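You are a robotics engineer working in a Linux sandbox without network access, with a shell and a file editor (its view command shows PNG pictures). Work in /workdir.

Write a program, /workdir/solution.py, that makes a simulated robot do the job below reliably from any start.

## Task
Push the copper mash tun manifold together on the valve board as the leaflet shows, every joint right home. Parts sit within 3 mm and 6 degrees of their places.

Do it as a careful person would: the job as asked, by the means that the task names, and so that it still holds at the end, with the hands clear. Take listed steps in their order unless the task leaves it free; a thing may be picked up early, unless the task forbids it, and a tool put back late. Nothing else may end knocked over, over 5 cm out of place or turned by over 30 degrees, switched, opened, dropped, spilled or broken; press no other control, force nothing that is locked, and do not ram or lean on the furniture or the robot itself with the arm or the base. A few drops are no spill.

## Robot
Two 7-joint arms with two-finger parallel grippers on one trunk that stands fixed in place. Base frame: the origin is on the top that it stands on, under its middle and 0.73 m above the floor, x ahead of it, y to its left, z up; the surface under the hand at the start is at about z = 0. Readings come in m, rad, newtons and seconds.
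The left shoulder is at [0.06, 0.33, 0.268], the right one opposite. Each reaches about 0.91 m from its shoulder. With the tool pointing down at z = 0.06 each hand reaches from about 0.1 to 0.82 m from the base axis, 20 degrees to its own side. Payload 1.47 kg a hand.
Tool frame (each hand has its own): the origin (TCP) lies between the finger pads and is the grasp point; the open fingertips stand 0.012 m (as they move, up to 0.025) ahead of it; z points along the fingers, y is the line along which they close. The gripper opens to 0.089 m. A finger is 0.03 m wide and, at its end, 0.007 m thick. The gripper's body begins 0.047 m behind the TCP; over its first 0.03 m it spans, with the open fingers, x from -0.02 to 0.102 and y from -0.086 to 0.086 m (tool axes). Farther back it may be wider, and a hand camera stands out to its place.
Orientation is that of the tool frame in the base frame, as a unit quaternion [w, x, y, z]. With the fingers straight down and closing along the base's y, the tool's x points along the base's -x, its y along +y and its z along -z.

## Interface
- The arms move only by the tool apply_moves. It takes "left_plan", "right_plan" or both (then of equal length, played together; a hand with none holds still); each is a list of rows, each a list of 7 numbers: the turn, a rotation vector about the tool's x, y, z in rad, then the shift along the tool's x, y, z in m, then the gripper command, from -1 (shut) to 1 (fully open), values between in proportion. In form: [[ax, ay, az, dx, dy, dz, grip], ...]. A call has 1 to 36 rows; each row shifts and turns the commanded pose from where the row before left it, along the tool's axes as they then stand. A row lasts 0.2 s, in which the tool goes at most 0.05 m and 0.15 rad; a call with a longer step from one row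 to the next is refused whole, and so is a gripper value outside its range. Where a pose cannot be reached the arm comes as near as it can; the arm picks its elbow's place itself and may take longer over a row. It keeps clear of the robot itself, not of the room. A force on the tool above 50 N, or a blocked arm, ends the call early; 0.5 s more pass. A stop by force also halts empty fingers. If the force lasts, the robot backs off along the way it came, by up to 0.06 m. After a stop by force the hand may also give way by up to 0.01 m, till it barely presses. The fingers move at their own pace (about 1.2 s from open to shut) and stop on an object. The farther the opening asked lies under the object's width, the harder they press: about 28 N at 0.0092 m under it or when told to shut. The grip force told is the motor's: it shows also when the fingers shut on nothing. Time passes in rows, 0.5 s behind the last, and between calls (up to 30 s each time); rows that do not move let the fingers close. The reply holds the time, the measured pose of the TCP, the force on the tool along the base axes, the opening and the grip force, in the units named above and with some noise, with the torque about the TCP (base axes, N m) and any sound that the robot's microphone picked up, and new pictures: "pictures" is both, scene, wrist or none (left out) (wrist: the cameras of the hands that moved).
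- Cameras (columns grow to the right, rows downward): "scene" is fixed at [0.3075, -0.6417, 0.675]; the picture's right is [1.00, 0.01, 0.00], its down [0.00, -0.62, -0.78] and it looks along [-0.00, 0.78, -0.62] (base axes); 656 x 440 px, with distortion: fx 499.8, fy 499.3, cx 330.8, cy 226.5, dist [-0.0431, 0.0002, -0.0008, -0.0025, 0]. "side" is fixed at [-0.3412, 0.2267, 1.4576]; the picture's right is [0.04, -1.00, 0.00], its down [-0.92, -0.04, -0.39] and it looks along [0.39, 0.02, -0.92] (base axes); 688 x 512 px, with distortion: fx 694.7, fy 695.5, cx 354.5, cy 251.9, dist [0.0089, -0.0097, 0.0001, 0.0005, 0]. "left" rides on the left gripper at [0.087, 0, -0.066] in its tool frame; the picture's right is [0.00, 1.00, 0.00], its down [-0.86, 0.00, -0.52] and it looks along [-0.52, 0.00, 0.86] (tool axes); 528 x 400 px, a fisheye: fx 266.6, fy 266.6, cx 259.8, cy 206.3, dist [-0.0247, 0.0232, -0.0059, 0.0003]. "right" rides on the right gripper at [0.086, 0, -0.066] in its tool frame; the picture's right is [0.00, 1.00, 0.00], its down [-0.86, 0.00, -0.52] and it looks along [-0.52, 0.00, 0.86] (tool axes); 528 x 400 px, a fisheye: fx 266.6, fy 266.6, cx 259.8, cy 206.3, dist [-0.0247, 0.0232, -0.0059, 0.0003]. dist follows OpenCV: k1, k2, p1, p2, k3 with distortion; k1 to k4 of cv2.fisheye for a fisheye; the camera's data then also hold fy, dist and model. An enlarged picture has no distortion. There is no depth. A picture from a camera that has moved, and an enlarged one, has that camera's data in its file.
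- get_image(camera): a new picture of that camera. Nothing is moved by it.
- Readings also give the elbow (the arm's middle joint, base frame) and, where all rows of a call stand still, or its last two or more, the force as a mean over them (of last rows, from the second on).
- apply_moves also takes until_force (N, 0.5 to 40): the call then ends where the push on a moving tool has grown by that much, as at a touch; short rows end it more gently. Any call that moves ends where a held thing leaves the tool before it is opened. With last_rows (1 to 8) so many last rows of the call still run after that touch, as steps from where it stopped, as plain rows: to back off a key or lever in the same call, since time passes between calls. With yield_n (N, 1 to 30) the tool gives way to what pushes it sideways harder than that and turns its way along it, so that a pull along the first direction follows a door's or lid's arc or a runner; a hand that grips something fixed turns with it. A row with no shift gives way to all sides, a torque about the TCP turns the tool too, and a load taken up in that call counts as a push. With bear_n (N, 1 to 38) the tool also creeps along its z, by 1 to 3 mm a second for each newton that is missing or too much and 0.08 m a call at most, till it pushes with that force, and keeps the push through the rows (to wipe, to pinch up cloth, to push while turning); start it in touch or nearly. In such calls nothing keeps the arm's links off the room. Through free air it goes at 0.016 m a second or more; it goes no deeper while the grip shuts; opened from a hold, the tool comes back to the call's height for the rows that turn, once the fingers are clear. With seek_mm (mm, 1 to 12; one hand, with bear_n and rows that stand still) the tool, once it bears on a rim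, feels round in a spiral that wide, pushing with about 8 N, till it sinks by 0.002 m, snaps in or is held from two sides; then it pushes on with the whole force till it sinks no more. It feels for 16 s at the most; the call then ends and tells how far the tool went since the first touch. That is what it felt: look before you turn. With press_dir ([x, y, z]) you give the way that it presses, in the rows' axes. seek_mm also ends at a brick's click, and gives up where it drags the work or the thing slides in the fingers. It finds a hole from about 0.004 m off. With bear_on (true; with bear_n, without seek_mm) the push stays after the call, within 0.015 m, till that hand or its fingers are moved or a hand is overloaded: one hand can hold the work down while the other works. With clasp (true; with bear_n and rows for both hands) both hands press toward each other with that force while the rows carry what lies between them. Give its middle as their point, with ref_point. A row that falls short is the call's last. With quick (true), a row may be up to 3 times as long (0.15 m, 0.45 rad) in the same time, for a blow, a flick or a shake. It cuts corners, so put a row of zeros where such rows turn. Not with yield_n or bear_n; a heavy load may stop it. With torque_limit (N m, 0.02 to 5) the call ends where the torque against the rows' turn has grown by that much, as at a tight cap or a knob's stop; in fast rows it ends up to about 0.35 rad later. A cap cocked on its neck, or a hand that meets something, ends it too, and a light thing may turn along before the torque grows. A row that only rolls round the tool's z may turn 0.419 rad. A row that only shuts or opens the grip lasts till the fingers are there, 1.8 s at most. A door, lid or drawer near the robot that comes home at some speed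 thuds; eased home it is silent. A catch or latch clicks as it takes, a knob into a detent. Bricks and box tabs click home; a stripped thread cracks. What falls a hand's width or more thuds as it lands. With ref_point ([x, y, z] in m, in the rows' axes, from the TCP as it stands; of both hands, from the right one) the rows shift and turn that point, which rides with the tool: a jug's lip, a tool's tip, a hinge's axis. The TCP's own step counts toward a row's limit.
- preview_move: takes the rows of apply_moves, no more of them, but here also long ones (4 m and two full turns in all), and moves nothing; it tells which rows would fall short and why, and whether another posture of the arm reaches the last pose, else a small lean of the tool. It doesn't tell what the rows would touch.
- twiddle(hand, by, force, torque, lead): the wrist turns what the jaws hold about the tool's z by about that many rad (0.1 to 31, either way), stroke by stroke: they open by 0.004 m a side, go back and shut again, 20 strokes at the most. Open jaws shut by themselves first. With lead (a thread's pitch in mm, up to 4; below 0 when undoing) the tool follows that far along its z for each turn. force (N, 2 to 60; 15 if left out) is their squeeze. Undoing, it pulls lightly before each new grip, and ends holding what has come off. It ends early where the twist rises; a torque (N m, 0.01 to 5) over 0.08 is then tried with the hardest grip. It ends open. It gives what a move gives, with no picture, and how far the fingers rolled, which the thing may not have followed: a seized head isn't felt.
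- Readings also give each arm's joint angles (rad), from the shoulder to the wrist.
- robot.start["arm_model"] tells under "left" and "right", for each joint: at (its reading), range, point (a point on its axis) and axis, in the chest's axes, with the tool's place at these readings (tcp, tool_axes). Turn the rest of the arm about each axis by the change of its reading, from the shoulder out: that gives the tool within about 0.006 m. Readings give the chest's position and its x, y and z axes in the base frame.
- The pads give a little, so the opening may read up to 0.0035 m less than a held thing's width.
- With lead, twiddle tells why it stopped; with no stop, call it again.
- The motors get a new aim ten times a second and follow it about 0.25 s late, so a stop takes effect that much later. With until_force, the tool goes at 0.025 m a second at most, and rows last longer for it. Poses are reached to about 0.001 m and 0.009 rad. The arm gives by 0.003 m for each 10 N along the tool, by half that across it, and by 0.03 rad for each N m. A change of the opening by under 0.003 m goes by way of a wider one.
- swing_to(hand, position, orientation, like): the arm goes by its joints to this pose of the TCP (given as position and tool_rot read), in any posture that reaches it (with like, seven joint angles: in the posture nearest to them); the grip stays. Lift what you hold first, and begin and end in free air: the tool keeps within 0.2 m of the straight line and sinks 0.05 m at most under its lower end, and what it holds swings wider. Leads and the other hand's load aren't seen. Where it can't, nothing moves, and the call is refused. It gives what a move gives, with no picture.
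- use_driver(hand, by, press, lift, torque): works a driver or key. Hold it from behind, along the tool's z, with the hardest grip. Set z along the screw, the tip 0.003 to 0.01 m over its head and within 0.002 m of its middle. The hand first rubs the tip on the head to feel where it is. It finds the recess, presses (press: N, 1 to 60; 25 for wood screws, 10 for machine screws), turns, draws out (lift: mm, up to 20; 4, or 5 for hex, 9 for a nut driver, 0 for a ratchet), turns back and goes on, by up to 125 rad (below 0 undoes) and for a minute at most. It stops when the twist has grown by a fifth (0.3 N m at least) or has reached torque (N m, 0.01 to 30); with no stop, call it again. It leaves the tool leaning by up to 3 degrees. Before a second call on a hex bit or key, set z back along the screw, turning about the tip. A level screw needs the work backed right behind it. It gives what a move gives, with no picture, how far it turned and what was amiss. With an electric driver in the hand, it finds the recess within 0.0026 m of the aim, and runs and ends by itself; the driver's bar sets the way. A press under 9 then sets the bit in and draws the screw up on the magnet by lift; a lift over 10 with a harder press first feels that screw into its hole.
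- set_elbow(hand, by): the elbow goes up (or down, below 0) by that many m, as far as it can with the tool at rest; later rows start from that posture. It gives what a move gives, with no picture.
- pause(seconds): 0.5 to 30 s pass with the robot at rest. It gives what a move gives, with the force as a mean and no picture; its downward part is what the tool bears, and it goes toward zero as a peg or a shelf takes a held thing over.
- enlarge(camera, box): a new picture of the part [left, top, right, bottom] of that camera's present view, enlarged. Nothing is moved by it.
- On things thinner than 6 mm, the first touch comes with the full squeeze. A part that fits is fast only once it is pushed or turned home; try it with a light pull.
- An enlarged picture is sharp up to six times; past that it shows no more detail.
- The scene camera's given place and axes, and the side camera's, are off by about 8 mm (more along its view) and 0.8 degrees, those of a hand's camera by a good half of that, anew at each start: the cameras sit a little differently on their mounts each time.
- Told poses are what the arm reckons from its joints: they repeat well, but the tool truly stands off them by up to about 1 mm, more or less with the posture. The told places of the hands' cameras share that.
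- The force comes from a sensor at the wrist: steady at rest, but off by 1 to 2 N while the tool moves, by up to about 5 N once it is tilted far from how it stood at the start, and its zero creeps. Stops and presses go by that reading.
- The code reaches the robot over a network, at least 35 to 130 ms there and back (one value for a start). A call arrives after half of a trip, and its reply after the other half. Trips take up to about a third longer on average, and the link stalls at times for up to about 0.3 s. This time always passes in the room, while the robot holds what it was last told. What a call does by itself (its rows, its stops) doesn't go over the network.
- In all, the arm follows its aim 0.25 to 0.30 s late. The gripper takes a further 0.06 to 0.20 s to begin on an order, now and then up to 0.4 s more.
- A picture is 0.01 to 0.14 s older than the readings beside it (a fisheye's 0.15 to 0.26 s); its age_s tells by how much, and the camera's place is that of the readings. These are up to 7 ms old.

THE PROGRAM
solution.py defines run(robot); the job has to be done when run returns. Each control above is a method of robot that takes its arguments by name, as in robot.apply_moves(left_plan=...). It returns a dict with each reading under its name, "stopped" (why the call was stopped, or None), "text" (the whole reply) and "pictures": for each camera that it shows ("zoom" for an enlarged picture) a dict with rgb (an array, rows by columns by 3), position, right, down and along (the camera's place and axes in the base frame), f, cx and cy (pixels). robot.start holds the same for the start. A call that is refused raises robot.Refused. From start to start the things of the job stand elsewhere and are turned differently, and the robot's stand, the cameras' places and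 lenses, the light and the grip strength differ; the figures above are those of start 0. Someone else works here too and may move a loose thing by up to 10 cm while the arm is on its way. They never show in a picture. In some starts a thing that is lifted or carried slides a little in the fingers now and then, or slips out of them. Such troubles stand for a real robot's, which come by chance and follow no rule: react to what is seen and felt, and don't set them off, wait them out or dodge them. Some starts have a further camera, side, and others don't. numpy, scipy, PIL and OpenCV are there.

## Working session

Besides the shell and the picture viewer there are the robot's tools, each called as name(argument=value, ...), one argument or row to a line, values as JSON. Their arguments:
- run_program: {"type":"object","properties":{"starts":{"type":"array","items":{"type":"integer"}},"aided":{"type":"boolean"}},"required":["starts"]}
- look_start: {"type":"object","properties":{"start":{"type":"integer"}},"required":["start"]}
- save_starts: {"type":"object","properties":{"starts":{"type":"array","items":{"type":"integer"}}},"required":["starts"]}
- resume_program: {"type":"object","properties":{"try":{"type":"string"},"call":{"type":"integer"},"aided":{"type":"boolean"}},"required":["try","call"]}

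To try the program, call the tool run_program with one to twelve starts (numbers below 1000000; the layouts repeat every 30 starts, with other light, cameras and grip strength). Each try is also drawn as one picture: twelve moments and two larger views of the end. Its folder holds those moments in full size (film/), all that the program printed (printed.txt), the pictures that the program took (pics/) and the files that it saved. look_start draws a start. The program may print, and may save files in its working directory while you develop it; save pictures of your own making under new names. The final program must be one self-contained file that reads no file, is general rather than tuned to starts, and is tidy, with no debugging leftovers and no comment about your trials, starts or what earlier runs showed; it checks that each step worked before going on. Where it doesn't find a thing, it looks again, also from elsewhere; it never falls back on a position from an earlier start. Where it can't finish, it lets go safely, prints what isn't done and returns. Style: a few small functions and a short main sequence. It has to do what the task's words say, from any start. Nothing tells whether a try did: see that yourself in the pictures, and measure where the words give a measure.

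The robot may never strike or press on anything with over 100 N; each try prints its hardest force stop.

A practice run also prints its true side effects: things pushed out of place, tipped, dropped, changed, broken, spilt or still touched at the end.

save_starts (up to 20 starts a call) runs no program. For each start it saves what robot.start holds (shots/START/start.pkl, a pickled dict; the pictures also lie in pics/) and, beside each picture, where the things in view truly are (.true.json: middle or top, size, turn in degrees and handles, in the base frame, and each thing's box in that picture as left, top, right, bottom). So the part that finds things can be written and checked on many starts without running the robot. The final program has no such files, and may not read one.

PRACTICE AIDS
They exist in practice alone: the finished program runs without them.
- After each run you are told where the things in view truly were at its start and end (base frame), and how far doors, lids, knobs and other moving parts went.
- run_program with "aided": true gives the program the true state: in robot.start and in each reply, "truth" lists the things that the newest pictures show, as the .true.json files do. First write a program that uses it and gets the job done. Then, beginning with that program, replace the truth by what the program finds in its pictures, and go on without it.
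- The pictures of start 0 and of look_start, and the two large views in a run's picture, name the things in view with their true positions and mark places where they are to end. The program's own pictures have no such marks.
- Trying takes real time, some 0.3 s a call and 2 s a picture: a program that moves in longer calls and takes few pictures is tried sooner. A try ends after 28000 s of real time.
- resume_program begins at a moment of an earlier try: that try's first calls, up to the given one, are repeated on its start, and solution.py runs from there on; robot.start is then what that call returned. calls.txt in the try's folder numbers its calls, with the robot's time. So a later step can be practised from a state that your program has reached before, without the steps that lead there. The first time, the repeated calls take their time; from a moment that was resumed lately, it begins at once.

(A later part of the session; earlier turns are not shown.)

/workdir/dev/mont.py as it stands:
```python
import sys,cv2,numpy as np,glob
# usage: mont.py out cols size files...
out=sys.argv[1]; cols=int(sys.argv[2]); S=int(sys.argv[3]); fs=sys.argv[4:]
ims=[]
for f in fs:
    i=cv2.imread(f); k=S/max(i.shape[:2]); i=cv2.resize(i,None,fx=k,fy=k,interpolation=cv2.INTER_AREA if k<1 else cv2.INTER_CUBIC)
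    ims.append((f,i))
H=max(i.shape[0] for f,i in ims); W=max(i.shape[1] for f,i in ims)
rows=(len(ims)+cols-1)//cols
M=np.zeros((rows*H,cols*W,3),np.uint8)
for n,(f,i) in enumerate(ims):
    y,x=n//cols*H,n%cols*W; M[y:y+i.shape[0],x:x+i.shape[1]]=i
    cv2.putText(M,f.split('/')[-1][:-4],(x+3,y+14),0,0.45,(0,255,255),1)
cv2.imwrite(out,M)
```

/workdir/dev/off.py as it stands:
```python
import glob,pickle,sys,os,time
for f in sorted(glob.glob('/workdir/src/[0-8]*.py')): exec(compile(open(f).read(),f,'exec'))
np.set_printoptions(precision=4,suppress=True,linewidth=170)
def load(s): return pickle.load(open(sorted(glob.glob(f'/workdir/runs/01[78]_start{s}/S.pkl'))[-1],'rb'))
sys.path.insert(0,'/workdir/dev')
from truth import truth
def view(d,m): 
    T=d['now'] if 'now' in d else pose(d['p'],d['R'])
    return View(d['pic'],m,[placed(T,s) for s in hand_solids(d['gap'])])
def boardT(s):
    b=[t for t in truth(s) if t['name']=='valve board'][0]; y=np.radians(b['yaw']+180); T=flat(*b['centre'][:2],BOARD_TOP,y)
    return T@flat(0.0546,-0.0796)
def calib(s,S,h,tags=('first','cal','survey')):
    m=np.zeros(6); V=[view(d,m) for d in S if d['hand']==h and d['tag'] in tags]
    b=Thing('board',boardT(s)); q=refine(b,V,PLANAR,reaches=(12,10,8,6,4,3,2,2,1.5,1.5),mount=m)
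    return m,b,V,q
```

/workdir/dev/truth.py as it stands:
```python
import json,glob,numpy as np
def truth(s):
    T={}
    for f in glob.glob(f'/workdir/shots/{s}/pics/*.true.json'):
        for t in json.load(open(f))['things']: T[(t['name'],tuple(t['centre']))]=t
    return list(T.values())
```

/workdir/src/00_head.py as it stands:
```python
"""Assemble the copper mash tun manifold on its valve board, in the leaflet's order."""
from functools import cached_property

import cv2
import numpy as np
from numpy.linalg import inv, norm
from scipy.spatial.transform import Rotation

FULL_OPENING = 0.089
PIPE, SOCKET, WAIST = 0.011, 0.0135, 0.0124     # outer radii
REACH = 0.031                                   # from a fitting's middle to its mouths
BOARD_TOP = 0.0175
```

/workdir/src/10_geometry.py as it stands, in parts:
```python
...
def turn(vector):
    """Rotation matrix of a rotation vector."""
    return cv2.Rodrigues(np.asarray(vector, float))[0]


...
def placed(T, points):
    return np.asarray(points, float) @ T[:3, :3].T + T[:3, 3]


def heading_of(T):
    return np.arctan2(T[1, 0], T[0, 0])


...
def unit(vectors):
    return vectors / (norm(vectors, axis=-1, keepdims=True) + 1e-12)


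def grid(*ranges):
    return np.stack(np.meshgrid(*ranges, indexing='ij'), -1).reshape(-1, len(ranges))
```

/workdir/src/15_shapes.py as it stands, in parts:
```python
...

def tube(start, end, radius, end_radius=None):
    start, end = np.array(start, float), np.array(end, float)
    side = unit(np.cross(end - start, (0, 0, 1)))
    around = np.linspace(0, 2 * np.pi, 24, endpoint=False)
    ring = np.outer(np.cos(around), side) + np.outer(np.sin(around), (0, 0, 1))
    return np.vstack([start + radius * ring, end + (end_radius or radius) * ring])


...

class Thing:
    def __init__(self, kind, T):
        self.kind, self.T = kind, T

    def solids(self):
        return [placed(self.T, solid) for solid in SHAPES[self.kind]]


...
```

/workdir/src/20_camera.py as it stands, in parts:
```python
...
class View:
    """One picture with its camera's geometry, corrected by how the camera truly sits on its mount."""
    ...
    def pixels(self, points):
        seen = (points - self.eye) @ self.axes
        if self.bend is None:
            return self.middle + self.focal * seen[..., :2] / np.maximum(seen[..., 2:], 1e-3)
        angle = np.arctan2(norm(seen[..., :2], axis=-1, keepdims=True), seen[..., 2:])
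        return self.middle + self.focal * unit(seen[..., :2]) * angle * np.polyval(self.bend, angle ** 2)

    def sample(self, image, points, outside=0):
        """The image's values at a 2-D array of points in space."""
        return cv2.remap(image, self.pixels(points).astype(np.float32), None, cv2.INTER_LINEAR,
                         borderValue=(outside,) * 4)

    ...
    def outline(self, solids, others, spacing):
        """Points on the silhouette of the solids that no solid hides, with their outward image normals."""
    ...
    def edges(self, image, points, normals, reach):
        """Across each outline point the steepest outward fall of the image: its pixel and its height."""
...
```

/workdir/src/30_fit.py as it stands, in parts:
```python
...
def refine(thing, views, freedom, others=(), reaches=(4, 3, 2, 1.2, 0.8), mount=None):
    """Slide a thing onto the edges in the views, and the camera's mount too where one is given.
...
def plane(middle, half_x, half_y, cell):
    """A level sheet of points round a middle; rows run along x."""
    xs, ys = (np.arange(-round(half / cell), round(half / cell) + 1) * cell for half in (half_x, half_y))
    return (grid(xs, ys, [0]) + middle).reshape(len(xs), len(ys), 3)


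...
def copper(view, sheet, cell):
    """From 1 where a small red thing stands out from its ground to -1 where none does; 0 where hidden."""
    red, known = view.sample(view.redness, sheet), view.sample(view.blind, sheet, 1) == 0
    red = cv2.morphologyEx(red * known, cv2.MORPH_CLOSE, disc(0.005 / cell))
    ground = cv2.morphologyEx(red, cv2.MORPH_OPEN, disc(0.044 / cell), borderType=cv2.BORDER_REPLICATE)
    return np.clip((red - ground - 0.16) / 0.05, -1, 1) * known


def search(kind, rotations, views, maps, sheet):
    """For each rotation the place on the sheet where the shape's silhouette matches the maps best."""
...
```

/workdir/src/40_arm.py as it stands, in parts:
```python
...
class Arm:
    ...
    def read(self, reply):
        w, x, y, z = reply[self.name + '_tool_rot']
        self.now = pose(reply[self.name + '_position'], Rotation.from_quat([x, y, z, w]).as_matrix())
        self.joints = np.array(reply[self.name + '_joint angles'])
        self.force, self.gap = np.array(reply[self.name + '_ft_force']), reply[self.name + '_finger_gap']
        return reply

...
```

View /tmp/m.png

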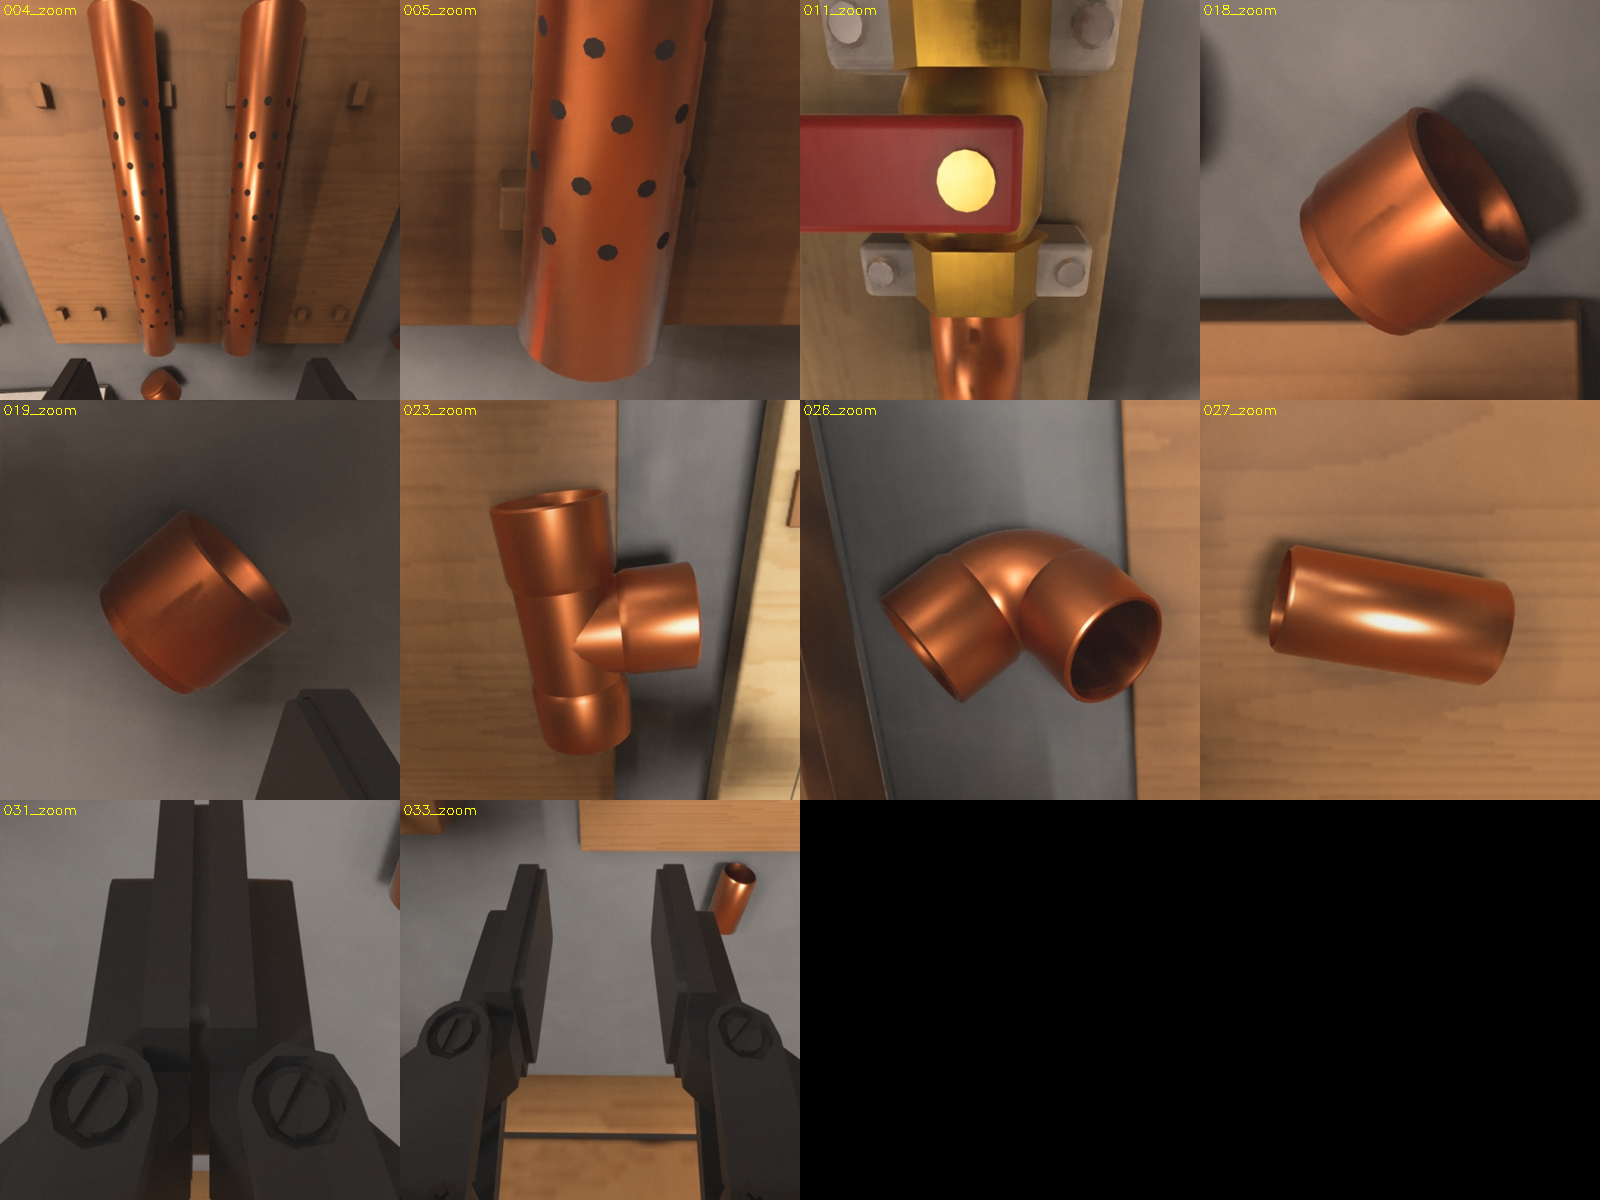

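```bash
cd /workdir && python3 dev/mont.py /tmp/m.png 4 400 runs/002_start0/pics/00[1-8]_zoom.png
```

```text
(no output)
```

View /tmp/m.png

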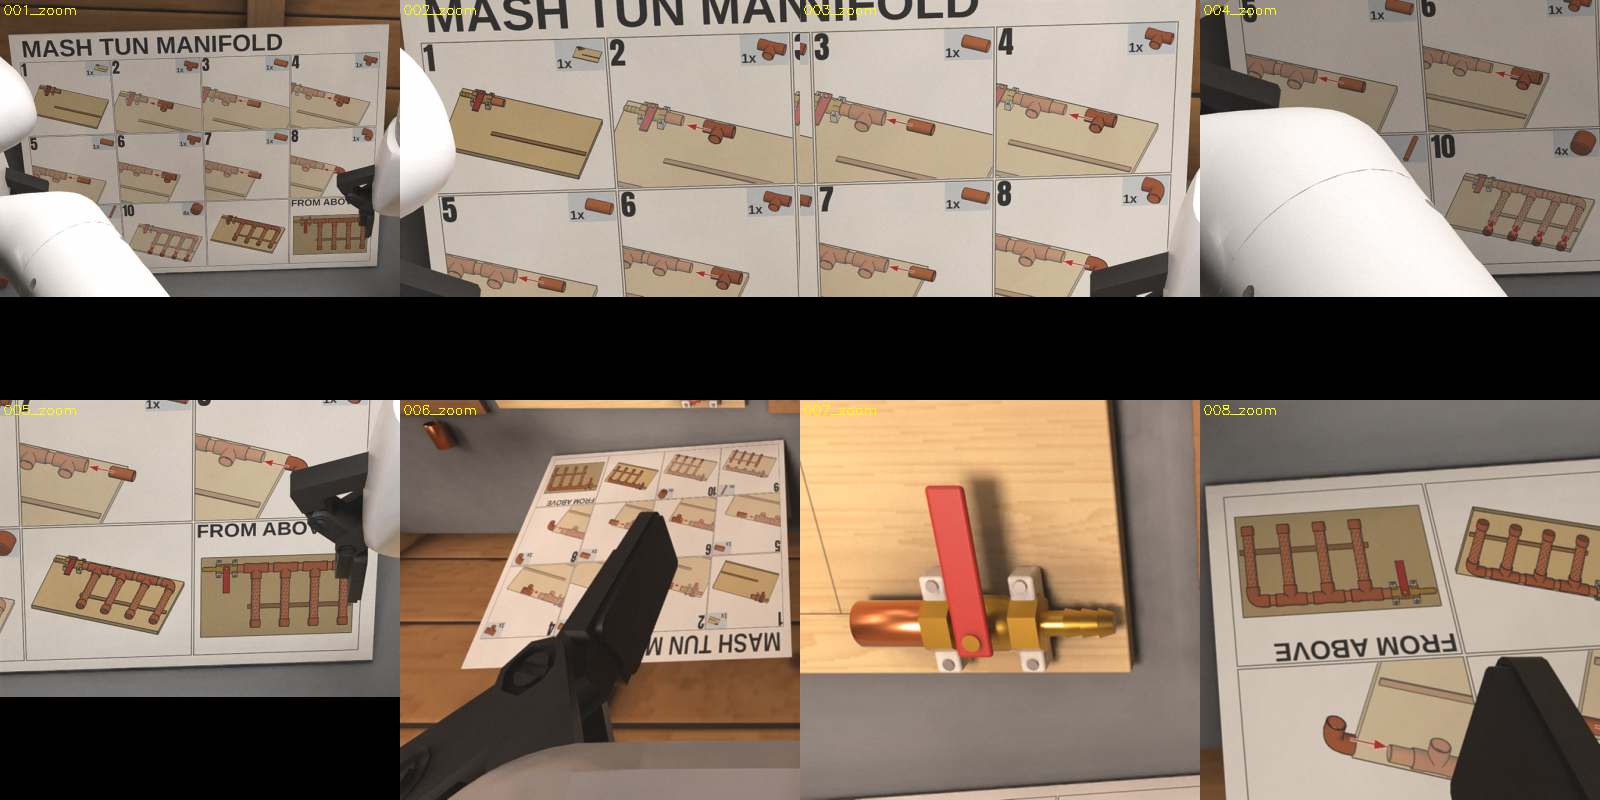

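```bash
cd /workdir && cat > dev/t4.py <<'E'
exec(open('/workdir/dev/off.py').read())
for s in range(20):
    T=truth(s); B=boardT(s); c=[t for t in T if t['name']=='valve board'][0]
    st=pickle.load(open(f'shots/{s}/start.pkl','rb'))
    bases=np.array([[0.06,0.33],[0.06,-0.33]])
    slots=placed(B,[(0,0,0),(-0.235,0,0),(0,0.17,0),(-0.225,0.17,0),(0.07,0.14,0)])[:,:2]
    r=norm(slots[None]-bases[:,None],axis=2)
    j=0 if c['centre'][1]>0 else 1
    far=[(t['name'][:7],round(t['centre'][0],2),round(t['centre'][1],2),round(float(norm(np.array(t['centre'][:2])-bases[j])),2)) for t in T if t['name']!='valve board' and not 0.17<norm(np.array(t['centre'][:2])-bases[j])<0.72]
    print(s,len(T),c['centre'][:2],c['yaw'],'join',r[j].round(2),'other',r[1-j].round(2),'far',len([f for f in far if f[3]>0.5]),'near',[f for f in far if f[3]<0.5])
for s in (3,8,12):
    c=[t for t in truth(s) if t['name']=='valve board'][0]
    print(s,[(t['name'][:7],round(t['centre'][1]-c['centre'][1],2)) for t in truth(s)])
st=pickle.load(open('shots/0/start.pkl','rb')); print(st['arm_model']['left'])
E
python3 dev/t4.py
```

```text
0 16 [0.346, 0.245] -90.0 join [0.37 0.45 0.2  0.32 0.23] other [0.73 0.54 0.66 0.45 0.74] far 0 near [('short p', 0.12, 0.18, 0.17)]
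1 16 [0.346, 0.345] -90.0 join [0.37 0.4  0.21 0.25 0.27] other [0.82 0.62 0.76 0.54 0.83] far 0 near [('copper ', 0.14, 0.25, 0.11)]
2 16 [0.35, 0.346] -90.0 join [0.38 0.4  0.21 0.25 0.27] other [0.82 0.62 0.76 0.54 0.83] far 0 near [('stop en', 0.18, 0.34, 0.12)]
3 16 [0.345, 0.052] -89.0 join [0.43 0.59 0.3  0.49 0.27] other [0.57 0.42 0.48 0.29 0.55] far 2 near []
4 16 [0.346, 0.045] -90.0 join [0.43 0.59 0.3  0.5  0.28] other [0.56 0.41 0.47 0.28 0.55] far 4 near [('stop en', 0.19, 0.3, 0.14)]
5 16 [0.332, 0.254] -90.0 join [0.35 0.44 0.18 0.31 0.22] other [0.73 0.54 0.66 0.45 0.74] far 0 near []
6 16 [0.328, -0.263] -93.0 join [0.37 0.36 0.22 0.2  0.29] other [0.65 0.85 0.56 0.78 0.51] far 0 near [('short p', 0.1, -0.44, 0.12)]
7 16 [0.341, 0.051] -91.0 join [0.43 0.58 0.29 0.49 0.27] other [0.57 0.41 0.48 0.28 0.55] far 4 near [('stop en', 0.19, 0.4, 0.15)]
8 16 [0.355, -0.27] 89.0 join [0.21 0.33 0.38 0.45 0.36] other [0.69 0.47 0.76 0.58 0.81] far 0 near [('copper ', 0.14, -0.24, 0.12), ('copper ', 0.06, -0.44, 0.11)]
9 16 [0.337, 0.054] -90.0 join [0.42 0.58 0.29 0.48 0.26] other [0.57 0.41 0.48 0.28 0.55] far 3 near [('stop en', 0.06, 0.25, 0.08)]
10 16 [0.296, 0.045] -90.0 join [0.39 0.56 0.27 0.48 0.24] other [0.53 0.37 0.45 0.25 0.53] far 2 near [('stop en', 0.13, 0.22, 0.13)]
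11 16 [0.351, 0.158] -87.0 join [0.38 0.52 0.23 0.41 0.23] other [0.66 0.49 0.57 0.38 0.65] far 2 near [('stop en', 0.18, 0.29, 0.12), ('stop en', 0.1, 0.42, 0.1)]
12 16 [0.342, 0.248] -88.0 join [0.36 0.45 0.19 0.32 0.22] other [0.73 0.54 0.66 0.45 0.73] far 0 near [('stop en', 0.1, 0.44, 0.12)]
13 16 [0.349, -0.167] -92.0 join [0.43 0.36 0.3  0.19 0.37] other [0.58 0.77 0.48 0.69 0.44] far 1 near [('short p', 0.15, -0.27, 0.11)]
14 16 [0.35, 0.349] -90.0 join [0.38 0.4  0.21 0.25 0.27] other [0.82 0.62 0.76 0.55 0.84] far 0 near []
15 16 [0.338, -0.145] -89.0 join [0.43 0.36 0.3  0.19 0.38] other [0.55 0.75 0.46 0.67 0.41] far 2 near []
16 16 [0.346, 0.156] -94.0 join [0.39 0.5  0.23 0.38 0.24] other [0.65 0.46 0.58 0.37 0.66] far 2 near [('stop en', 0.19, 0.43, 0.17)]
17 16 [0.35, 0.049] -89.0 join [0.43 0.59 0.3  0.5  0.28] other [0.57 0.42 0.48 0.29 0.55] far 3 near []
18 16 [0.346, 0.145] -90.0 join [0.39 0.52 0.24 0.41 0.23] other [0.64 0.47 0.56 0.36 0.64] far 1 near [('stop en', 0.21, 0.37, 0.15)]
19 16 [0.346, 0.245] -90.0 join [0.37 0.45 0.2  0.32 0.23] other [0.73 0.54 0.66 0.45 0.74] far 0 near [('stop en', 0.2, 0.42, 0.16), ('short p', 0.15, 0.2, 0.16)]
3 [('valve b', 0.0), ('drilled', 0.51), ('stop en', 0.17), ('drilled', 0.48), ('stop en', -0.0), ('drilled', 0.3), ('stop en', 0.39), ('drilled', 0.25), ('stop en', 0.24), ('copper ', -0.44), ('short p', -0.26), ('copper ', -0.29), ('short p', -0.31), ('copper ', -0.28), ('short p', -0.21), ('copper ', -0.25)]
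8 [('valve b', 0.0), ('drilled', 0.49), ('stop en', 0.41), ('drilled', 0.38), ('stop en', 0.5), ('drilled', 0.26), ('stop en', 0.34), ('drilled', 0.21), ('stop en', 0.26), ('copper ', 0.03), ('short p', -0.29), ('copper ', -0.4), ('short p', -0.28), ('copper ', -0.17), ('short p', -0.37), ('copper ', -0.33)]
12 [('valve b', 0.0), ('drilled', 0.45), ('stop en', 0.19), ('drilled', 0.36), ('stop en', 0.31), ('drilled', 0.24), ('stop en', 0.5), ('drilled', 0.25), ('stop en', 0.49), ('copper ', -0.46), ('short p', -0.09), ('copper ', -0.31), ('short p', -0.21), ('copper ', -0.41), ('short p', -0.39), ('copper ', -0.26)]
{'at': [-0.86307, -0.42254, 0.27018, 2.08043, 0.10943, 1.47131, 2.5145], 'range': [[-3.05433, 3.05433], [-2.02458, 2.05949], [-3.05433, 3.05433], [-0.05236, 3.15905], [-3.05433, 3.05433], [-1.65806, 3.10669], [-3.05433, 3.05433]], 'point': [[0.06, 0.33, 0.0], [0.06, 0.33, 0.0], [-0.0181, 0.2387, 0.2673], [0.0225, 0.2647, 0.288], [0.3098, 0.4622, 0.3304], [0.3098, 0.4622, 0.3304], [0.3713, 0.5068, 0.2334]], 'axis': [[0.0, 0.0, -1.0], [-0.7598, 0.6501, 0.0], [0.2666, 0.3116, -0.9121], [-0.5741, 0.8115, 0.1094], [-0.8059, -0.5836, 0.1], [-0.5865, 0.81, 0.0007], [0.001, -0.0002, 1.0]], 'slides': [False, False, False, False, False, False, False], 'tcp': [0.3711, 0.5068, 0.0836], 'tool_axes': [[-1.0, 0.0005, 0.001], [0.0005, 1.0, 0.0002], [-0.001, 0.0002, -1.0]]}
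```

```bash
cd /workdir && cat > dev/t5.py <<'E'
exec(open('/workdir/dev/off.py').read())
ims=[]
for s in (0,8,9,16):
    S=load(s); row=[]
    sv=[d for d in S if d['tag']=='survey']; sv.sort(key=lambda d:d['pic']['position'][1])
    for d in (sv[0],sv[3]):
        v=view(d,np.zeros(6)); sheet=plane((0.33,v.eye[1],0.017),0.37,0.3,0.002)
        logs,known=v.sample(v.logs,sheet),v.sample(v.blind,sheet,1)==0
        red,yel=logs[...,0]-logs[...,1],logs[...,1]-logs[...,2]
        grey=known&(yel<=np.percentile(yel[known],35)); r0=np.median(red[grey]); print(s,r0)
        im=cv2.applyColorMap(np.clip((v.redness-r0)/0.8*255,0,255).astype(np.uint8),cv2.COLORMAP_TURBO); im[v.blind>0]//=3
        row+= [v.rgb[...,::-1],im]
    ims.append(np.hstack(row))
cv2.imwrite('/tmp/m.png',cv2.resize(np.vstack(ims),None,fx=0.85,fy=0.85,interpolation=cv2.INTER_AREA))
E
python3 dev/t5.py
```

```text
0 0.041138172
0 0.107430935
8 0.05366397
8 0.061703682
9 0.017718792
9 0.14435172
16 0.076833725
16 -0.011706114
```

View /tmp/m.png

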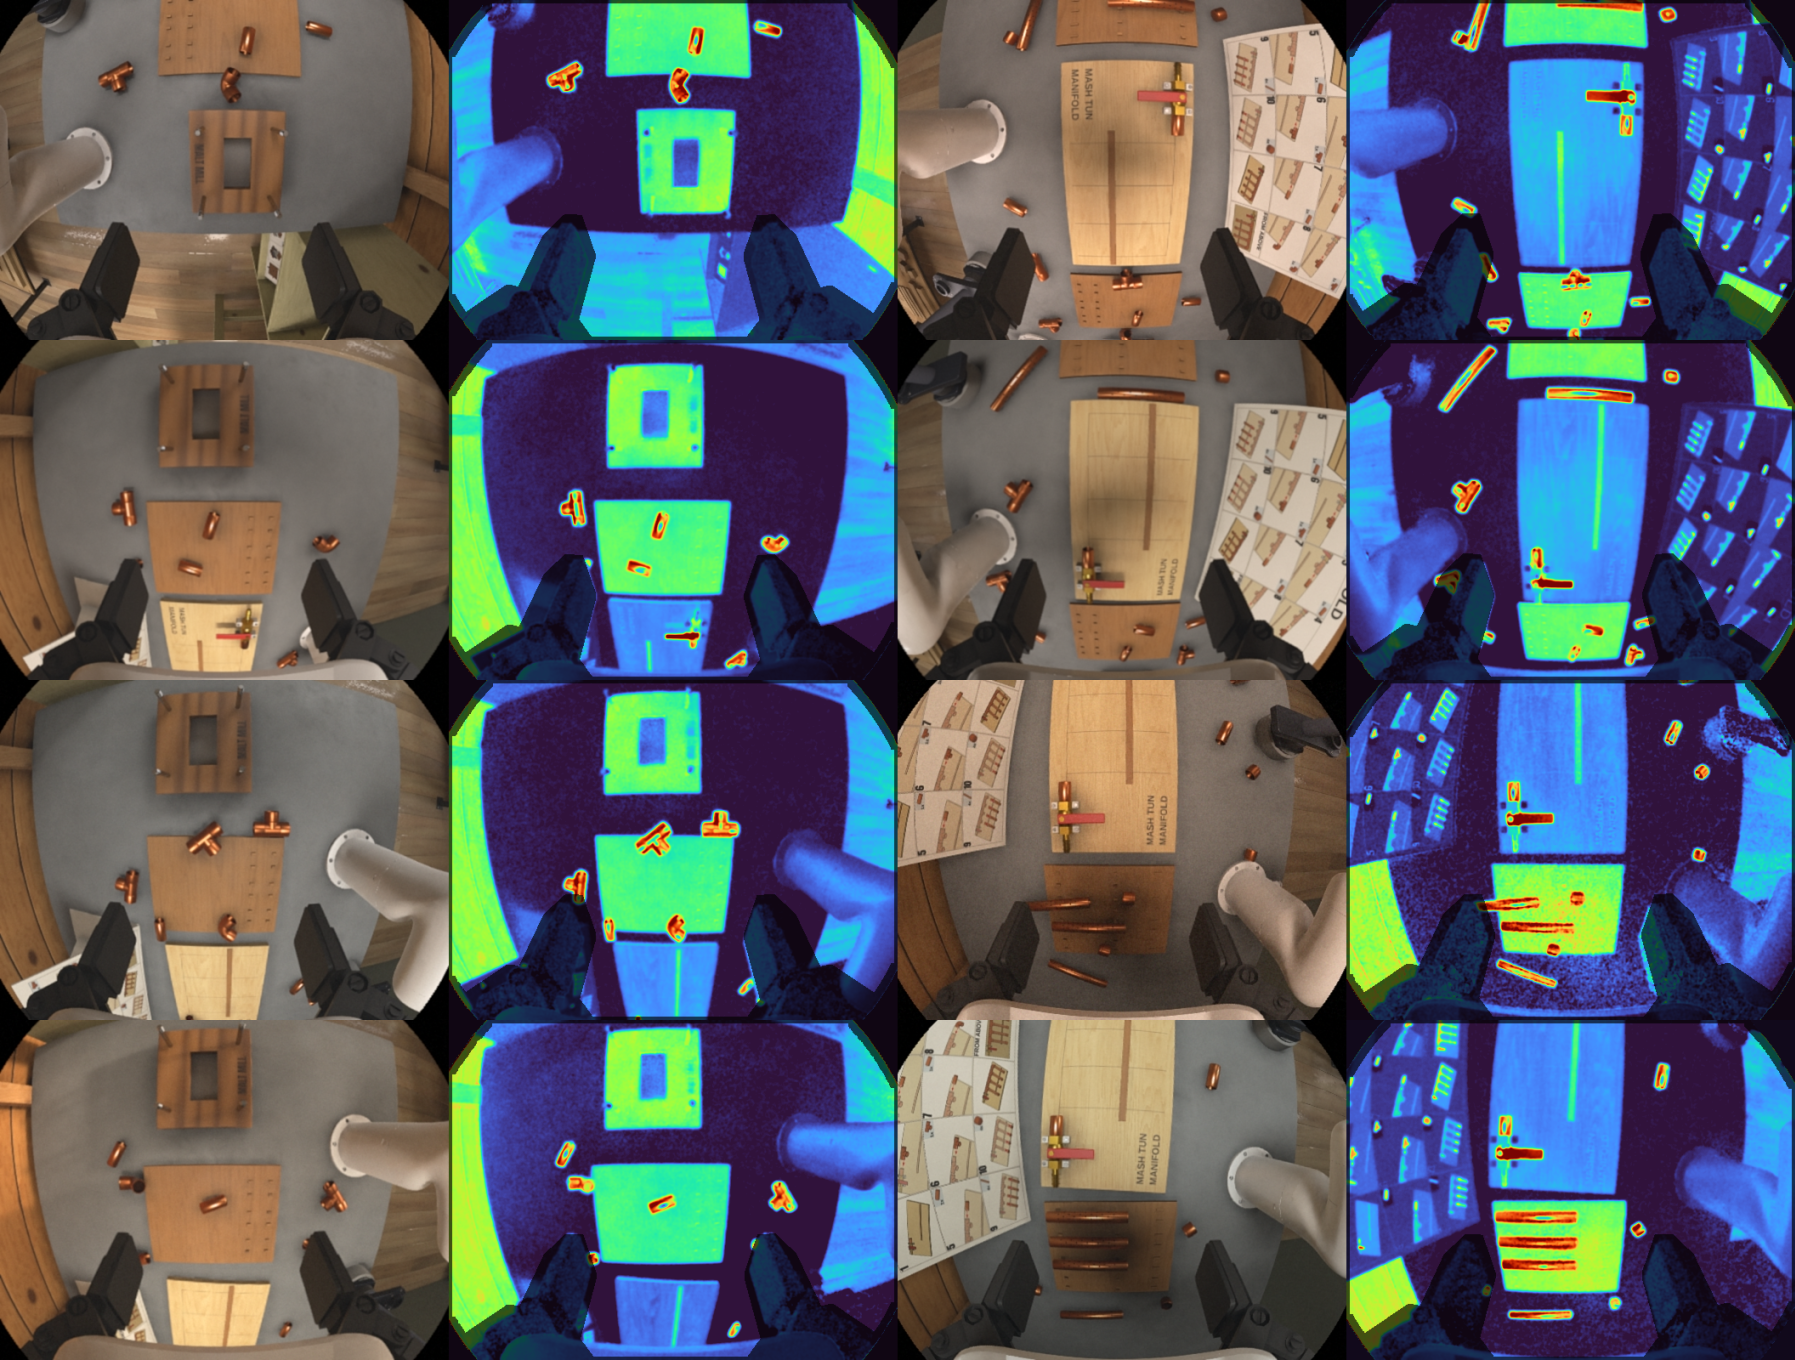

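```bash
cd /workdir && cat >> dev/off.py <<'E'
import json
def pic(f):
    d=json.load(open(f+'.json')); d['rgb']=cv2.imread(f+'.png')[...,::-1].copy(); return d
def draw(v,things,k=1,others=()):
    im=cv2.resize(v.rgb[...,::-1].copy(),None,fx=k,fy=k,interpolation=cv2.INTER_CUBIC)
    for t in things:
        p,n=v.outline(t.solids(),[],0.005 if t.kind=='board' else 0.0007)
        for x,y in (v.pixels(p)+0.5)*k-0.5: cv2.circle(im,(int(x*16),int(y*16)),12,(0,255,0),-1,cv2.LINE_AA,4)
    return im
def sheet_of(ims,cols,size,out='/tmp/m.png'):
    cells=[]
    for im in ims:
        k=size/max(im.shape[:2]); im=cv2.resize(im,None,fx=k,fy=k,interpolation=cv2.INTER_AREA); c=np.zeros((size,size,3),np.uint8); c[:im.shape[0],:im.shape[1]]=im[:size,:size]; cells.append(c)
    while len(cells)%cols: cells.append(np.zeros_like(cells[0]))
    cv2.imwrite(out,np.vstack([np.hstack(cells[i:i+cols]) for i in range(0,len(cells),cols)]))
E
cat runs/003_start0/pics/018_zoom.json; cat > dev/t6.py <<'E'
exec(open('/workdir/dev/off.py').read())
ims=[]
RX=lambda a:turn((np.radians(a),0,0)); RY=lambda a:turn((0,np.radians(a),0))
for n,kind,z,rests in (('018','stop end',0.0135,[np.eye(3)]),('019','stop end',0.0135,[np.eye(3)]),('023','tee',0.0225,[np.eye(3)]),('026','elbow',0.0135,[np.eye(3),RX(20),RY(-20),RX(45),RY(-45)]),('027','short pipe',0.02,[np.eye(3)])):
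    v=View(pic(f'runs/003_start0/pics/{n}_zoom'),np.zeros(6)); ray=v.axes@np.r_[((264,264)-v.middle)/v.focal,1]; p=v.eye+ray*(z-v.eye[2])/ray[2]
    sheet=plane(p,0.07,0.07,0.0015); M=[copper(v,sheet,0.0015)]
    res=search(kind,[turn((0,0,a))@r for r in rests for a in np.radians(np.arange(0,360,10))],[v],M,sheet)
    out=[]
    for sc,t in res[:8]:
        q=refine(t,[v],SPATIAL,reaches=(4,3,2,2,1.2,1.2,0.8,0.8,0.8)); out.append((q[0,0]/q[0,1],t,q))
    out.sort(key=lambda r:-r[0]); print(n,[(round(o[0],2),int(np.degrees(heading_of(o[1].T)))) for o in out],out[0][1].T[2])
    ims.append(draw(v,[out[0][1]],1.3))
sheet_of(ims,3,660)
E
python3 dev/t6.py
```

```text
{"position": [0.1633, 0.6894, 0.128], "right": [0.0049, 1.0, -0.0011], "down": [0.8586, -0.0036, 0.5127], "along": [0.5127, -0.0035, -0.8586], "f": 1008.0, "cx": 538.2, "cy": 481.4, "age_s": 0.202}018 [(np.float64(0.95), 123), (np.float64(0.94), 123), (np.float64(0.94), 123), (np.float64(0.94), 123), (np.float64(0.8), -56), (np.float64(0.8), -56), (np.float64(0.79), -56), (np.float64(0.79), -56)] [ 0.0084 -0.004   1.      0.0192]
019 [(np.float64(0.96), 140), (np.float64(0.96), 140), (np.float64(0.85), -40), (np.float64(0.85), -40), (np.float64(0.57), -138), (np.float64(0.57), -138), (np.float64(0.52), 40), (np.float64(0.52), 40)] [-0.0015 -0.0051  1.      0.0185]
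023 [(np.float64(0.85), 6), (np.float64(0.85), 6), (np.float64(0.85), 6), (np.float64(0.39), -85), (np.float64(0.21), -106), (np.float64(0.19), -120), (np.float64(0.17), 153), (np.float64(0.17), 139)] [-0.028  -0.0371  0.9989  0.0267]
026 [(np.float64(0.5), -46), (np.float64(0.48), -52), (np.float64(0.45), -46), (np.float64(0.45), -49), (np.float64(0.43), -49), (np.float64(0.38), -59), (np.float64(0.34), -43), (np.float64(0.34), -50)] [0.1047 0.3365 0.9358 0.0098]
027 [(np.float64(0.97), -100), (np.float64(0.97), 79), (np.float64(0.97), 79), (np.float64(0.97), -100), (np.float64(0.97), -100), (np.float64(0.97), 79), (np.float64(0.97), -100), (np.float64(0.97), 79)] [0.0782 0.0048 0.9969 0.0216]
```

View /tmp/m.png

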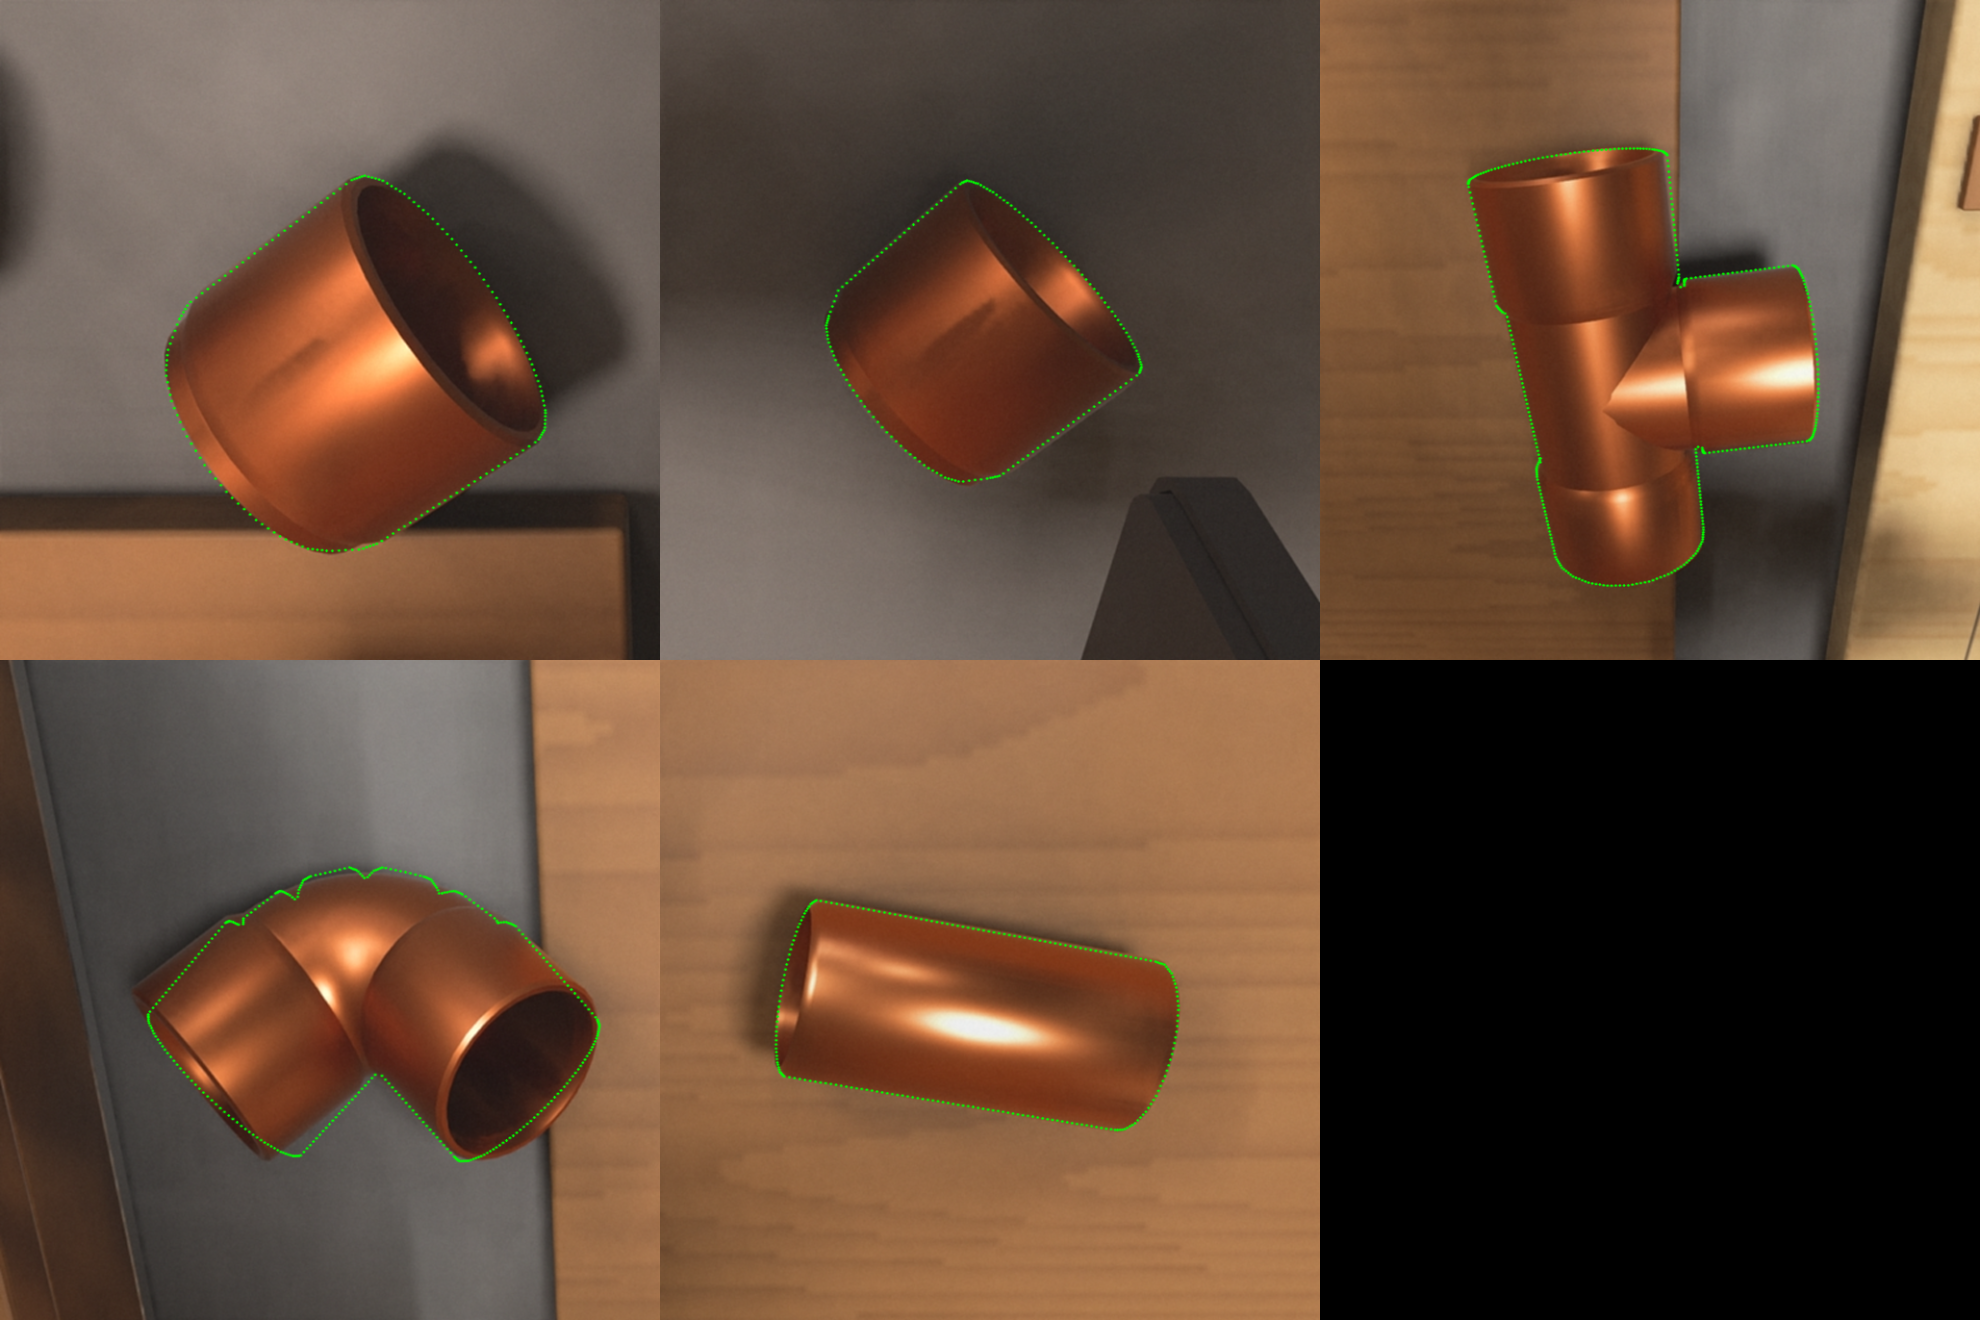

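```bash
cd /workdir && python3 - <<'E'
import re
s=open('src/15_shapes.py').read()
a=s.index('def tube'); b=s.index('class Thing')
s=s[:a]+'''def ring(middle, axis, radius):
    around = np.linspace(0, 2 * np.pi, 24, endpoint=False)[:, None]
    return np.array(middle) + radius * (np.cos(around) * np.cross(axis, UP) + np.sin(around) * UP)


def tube(axis, start, end, radius):
    return np.vstack([ring(np.multiply(axis, at), axis, radius) for at in (start, end)])


def block(xs, ys, zs):
    return grid(xs, ys, zs).astype(float)


def bend(*sweeps):
    return np.vstack([ring(SHOULDER * (1 - np.array([np.sin(a), np.cos(a), 1])), (np.cos(a), -np.sin(a), 0), WAIST)
                      for a in np.radians(sweeps)])


X, Y, UP = np.eye(3)
SHAPES = {
    'tee': [tube(axis, SHOULDER, REACH, SOCKET) for axis in (X, -X, Y)]
    + [tube(X, -SHOULDER, SHOULDER, WAIST), tube(Y, 0, SHOULDER, WAIST)],
    'elbow': [tube(axis, SHOULDER, REACH, SOCKET) for axis in (X, Y)] + [bend(*range(0, 91, 15))],
    'short pipe': [tube(X, -0.023, 0.023, PIPE)],
    'drilled pipe': [tube(X, -0.075, 0.075, PIPE)],
    'stop end': [tube(X, STEP, 0.011, SOCKET), tube(X, -0.011, STEP, STEPR)],
    'board': [block((-0.249, 0.1398), (-0.0318, 0.191), (-1e-4, 0))],
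    'stub': [tube(X, -0.0185, 0.0185, PIPE)],
}


'''+s[b:]
open('src/15_shapes.py','w').write(s)
h=open('src/00_head.py').read()
h+="SHOULDER, STEP, STEPR = 0.014, -0.0075, 0.0124\n"
open('src/00_head.py','w').write(h)
E
cat > dev/t7.py <<'E'
exec(open('/workdir/dev/off.py').read())
src=open('/workdir/src/15_shapes.py').read()
def upright(up): 
    up=unit(np.array(up,float)); return turn(unit(np.cross(up,UP))*np.arccos(up[2]))
ups=[(np.cos(a)*np.sin(t),np.sin(a)*np.sin(t),np.cos(t)) for t in np.radians((30,60,90)) for a in np.radians(np.arange(0,360,45))]
fits=[]
for n,kind,z,rests in (('018','stop end',0.0135,[np.eye(3)]),('019','stop end',0.0135,[np.eye(3)]),('023','tee',0.0225,[np.eye(3)]),('026','elbow',0.0135,[upright(u) for u in ups])):
    v=View(pic(f'runs/003_start0/pics/{n}_zoom'),np.zeros(6)); ray=v.axes@np.r_[((264,264)-v.middle)/v.focal,1]; p=v.eye+ray*(z-v.eye[2])/ray[2]
    sheet=plane(p,0.05,0.05,0.002); M=[copper(v,sheet,0.002)]; t0=time.time()
    res=search(kind,[turn((0,0,a))@r for r in rests for a in np.radians(np.arange(0,360,15))],[v],M,sheet); t1=time.time()
    out=[]
    for sc,t in res[:8]:
        q=refine(t,[v],SPATIAL,reaches=(4,3,2,2,1.2,1.2,0.8,0.8,0.8)); out.append((q[0,0]/q[0,1],t,q))
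    print(n,t1-t0,time.time()-t1,[(round(float(o[0]),2),int(np.degrees(heading_of(o[1].T)))) for o in out]); out.sort(key=lambda r:-r[0]); print(out[0][1].T[2])
    fits.append((v,out[0][1]))
def rms(v,t):
    refine(t,[v],SPATIAL,reaches=(1.2,0.8,0.8)); p,n=v.outline(t.solids(),[],0.0004); f,h=v.edges(v.redness,p,n,0.001)
    m=np.sum((f-v.pixels(p))*n,1)*norm(p-v.eye,axis=1)/v.focal*1e3; return round(float(np.mean(np.minimum(np.abs(m),0.6))),3),round(float(t.T[2,3]),4)
for name,vals,idx in (('SHOULDER',(0.013,0.0135,0.014,0.0145),(2,3)),('WAIST',(0.012,0.0122,0.0124,0.0126),(2,3)),('STEP',(-0.0085,-0.008,-0.0075,-0.007,-0.0065),(0,1)),('STEPR',(0.0118,0.012,0.0122,0.0124,0.0127),(0,1)),('SOCKET',(0.0131,0.0133,0.0135,0.0137),(0,1,2,3))):
    old=globals()[name]
    for x in vals:
        globals()[name]=x; exec(src); print(name,x,[rms(fits[i][0],fits[i][1].__class__(fits[i][1].kind,fits[i][1].T)) for i in idx])
    globals()[name]=old; exec(src)
sheet_of([draw(v,[t],1.3) for v,t in fits[2:]],2,660)
E
python3 dev/t7.py
```

```text
018 0.014139175415039062 0.0693974494934082 [(0.78, -56), (0.96, 123), (0.79, -56), (0.96, 123), (0.8, -56), (0.96, 123), (0.78, -55), (0.61, 27)]
[-0.0029 -0.0142  0.9999  0.0187]
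019 0.01178288459777832 0.06642317771911621 [(0.97, 140), (0.55, -137), (0.55, 40), (0.82, -40), (0.54, 39), (0.97, 140), (0.56, -138), (0.82, -40)]
[-0.0084 -0.0071  0.9999  0.0183]
023 0.016157865524291992 0.11203455924987793 [(0.85, 6), (0.85, 6), (0.18, 152), (0.17, -116), (0.46, 98), (0.16, -98), (0.57, -83), (0.16, 135)]
[-0.0238 -0.0285  0.9993  0.0267]
026 0.38829779624938965 0.08802986145019531 [(0.83, -54), (0.71, -56), (0.87, -55), (0.63, -52), (0.5, -49), (0.49, -46), (0.5, -44), (0.71, -55)]
[0.4572 0.5703 0.6825 0.0085]
SHOULDER 0.013 [(0.201, 0.0267), (0.184, 0.0079)]
SHOULDER 0.0135 [(0.202, 0.0267), (0.193, 0.0082)]
SHOULDER 0.014 [(0.2, 0.0267), (0.204, 0.0085)]
SHOULDER 0.0145 [(0.199, 0.0267), (0.206, 0.0089)]
WAIST 0.012 [(0.244, 0.0267), (0.266, 0.0087)]
WAIST 0.0122 [(0.222, 0.0267), (0.224, 0.0091)]
WAIST 0.0124 [(0.2, 0.0267), (0.204, 0.0085)]
WAIST 0.0126 [(0.198, 0.0266), (0.179, 0.0081)]
STEP -0.0085 [(0.142, 0.0187), (0.122, 0.0183)]
STEP -0.008 [(0.129, 0.0186), (0.106, 0.0183)]
STEP -0.0075 [(0.116, 0.0187), (0.095, 0.0183)]
STEP -0.007 [(0.111, 0.0189), (0.105, 0.0185)]
STEP -0.0065 [(0.129, 0.0189), (0.124, 0.0185)]
STEPR 0.0118 [(0.142, 0.0195), (0.12, 0.0186)]
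STEPR 0.012 [(0.133, 0.0193), (0.115, 0.0186)]
STEPR 0.0122 [(0.123, 0.019), (0.103, 0.0185)]
STEPR 0.0124 [(0.116, 0.0187), (0.095, 0.0183)]
STEPR 0.0127 [(0.121, 0.0179), (0.102, 0.0179)]
SOCKET 0.0131 [(0.201, 0.0196), (0.182, 0.0198), (0.161, 0.0275), (0.116, 0.011)]
SOCKET 0.0133 [(0.147, 0.0192), (0.124, 0.0192), (0.164, 0.0271), (0.135, 0.0097)]
SOCKET 0.0135 [(0.116, 0.0187), (0.095, 0.0183), (0.2, 0.0267), (0.204, 0.0085)]
SOCKET 0.0137 [(0.105, 0.0179), (0.087, 0.0172), (0.236, 0.0263), (0.259, 0.0075)]
```

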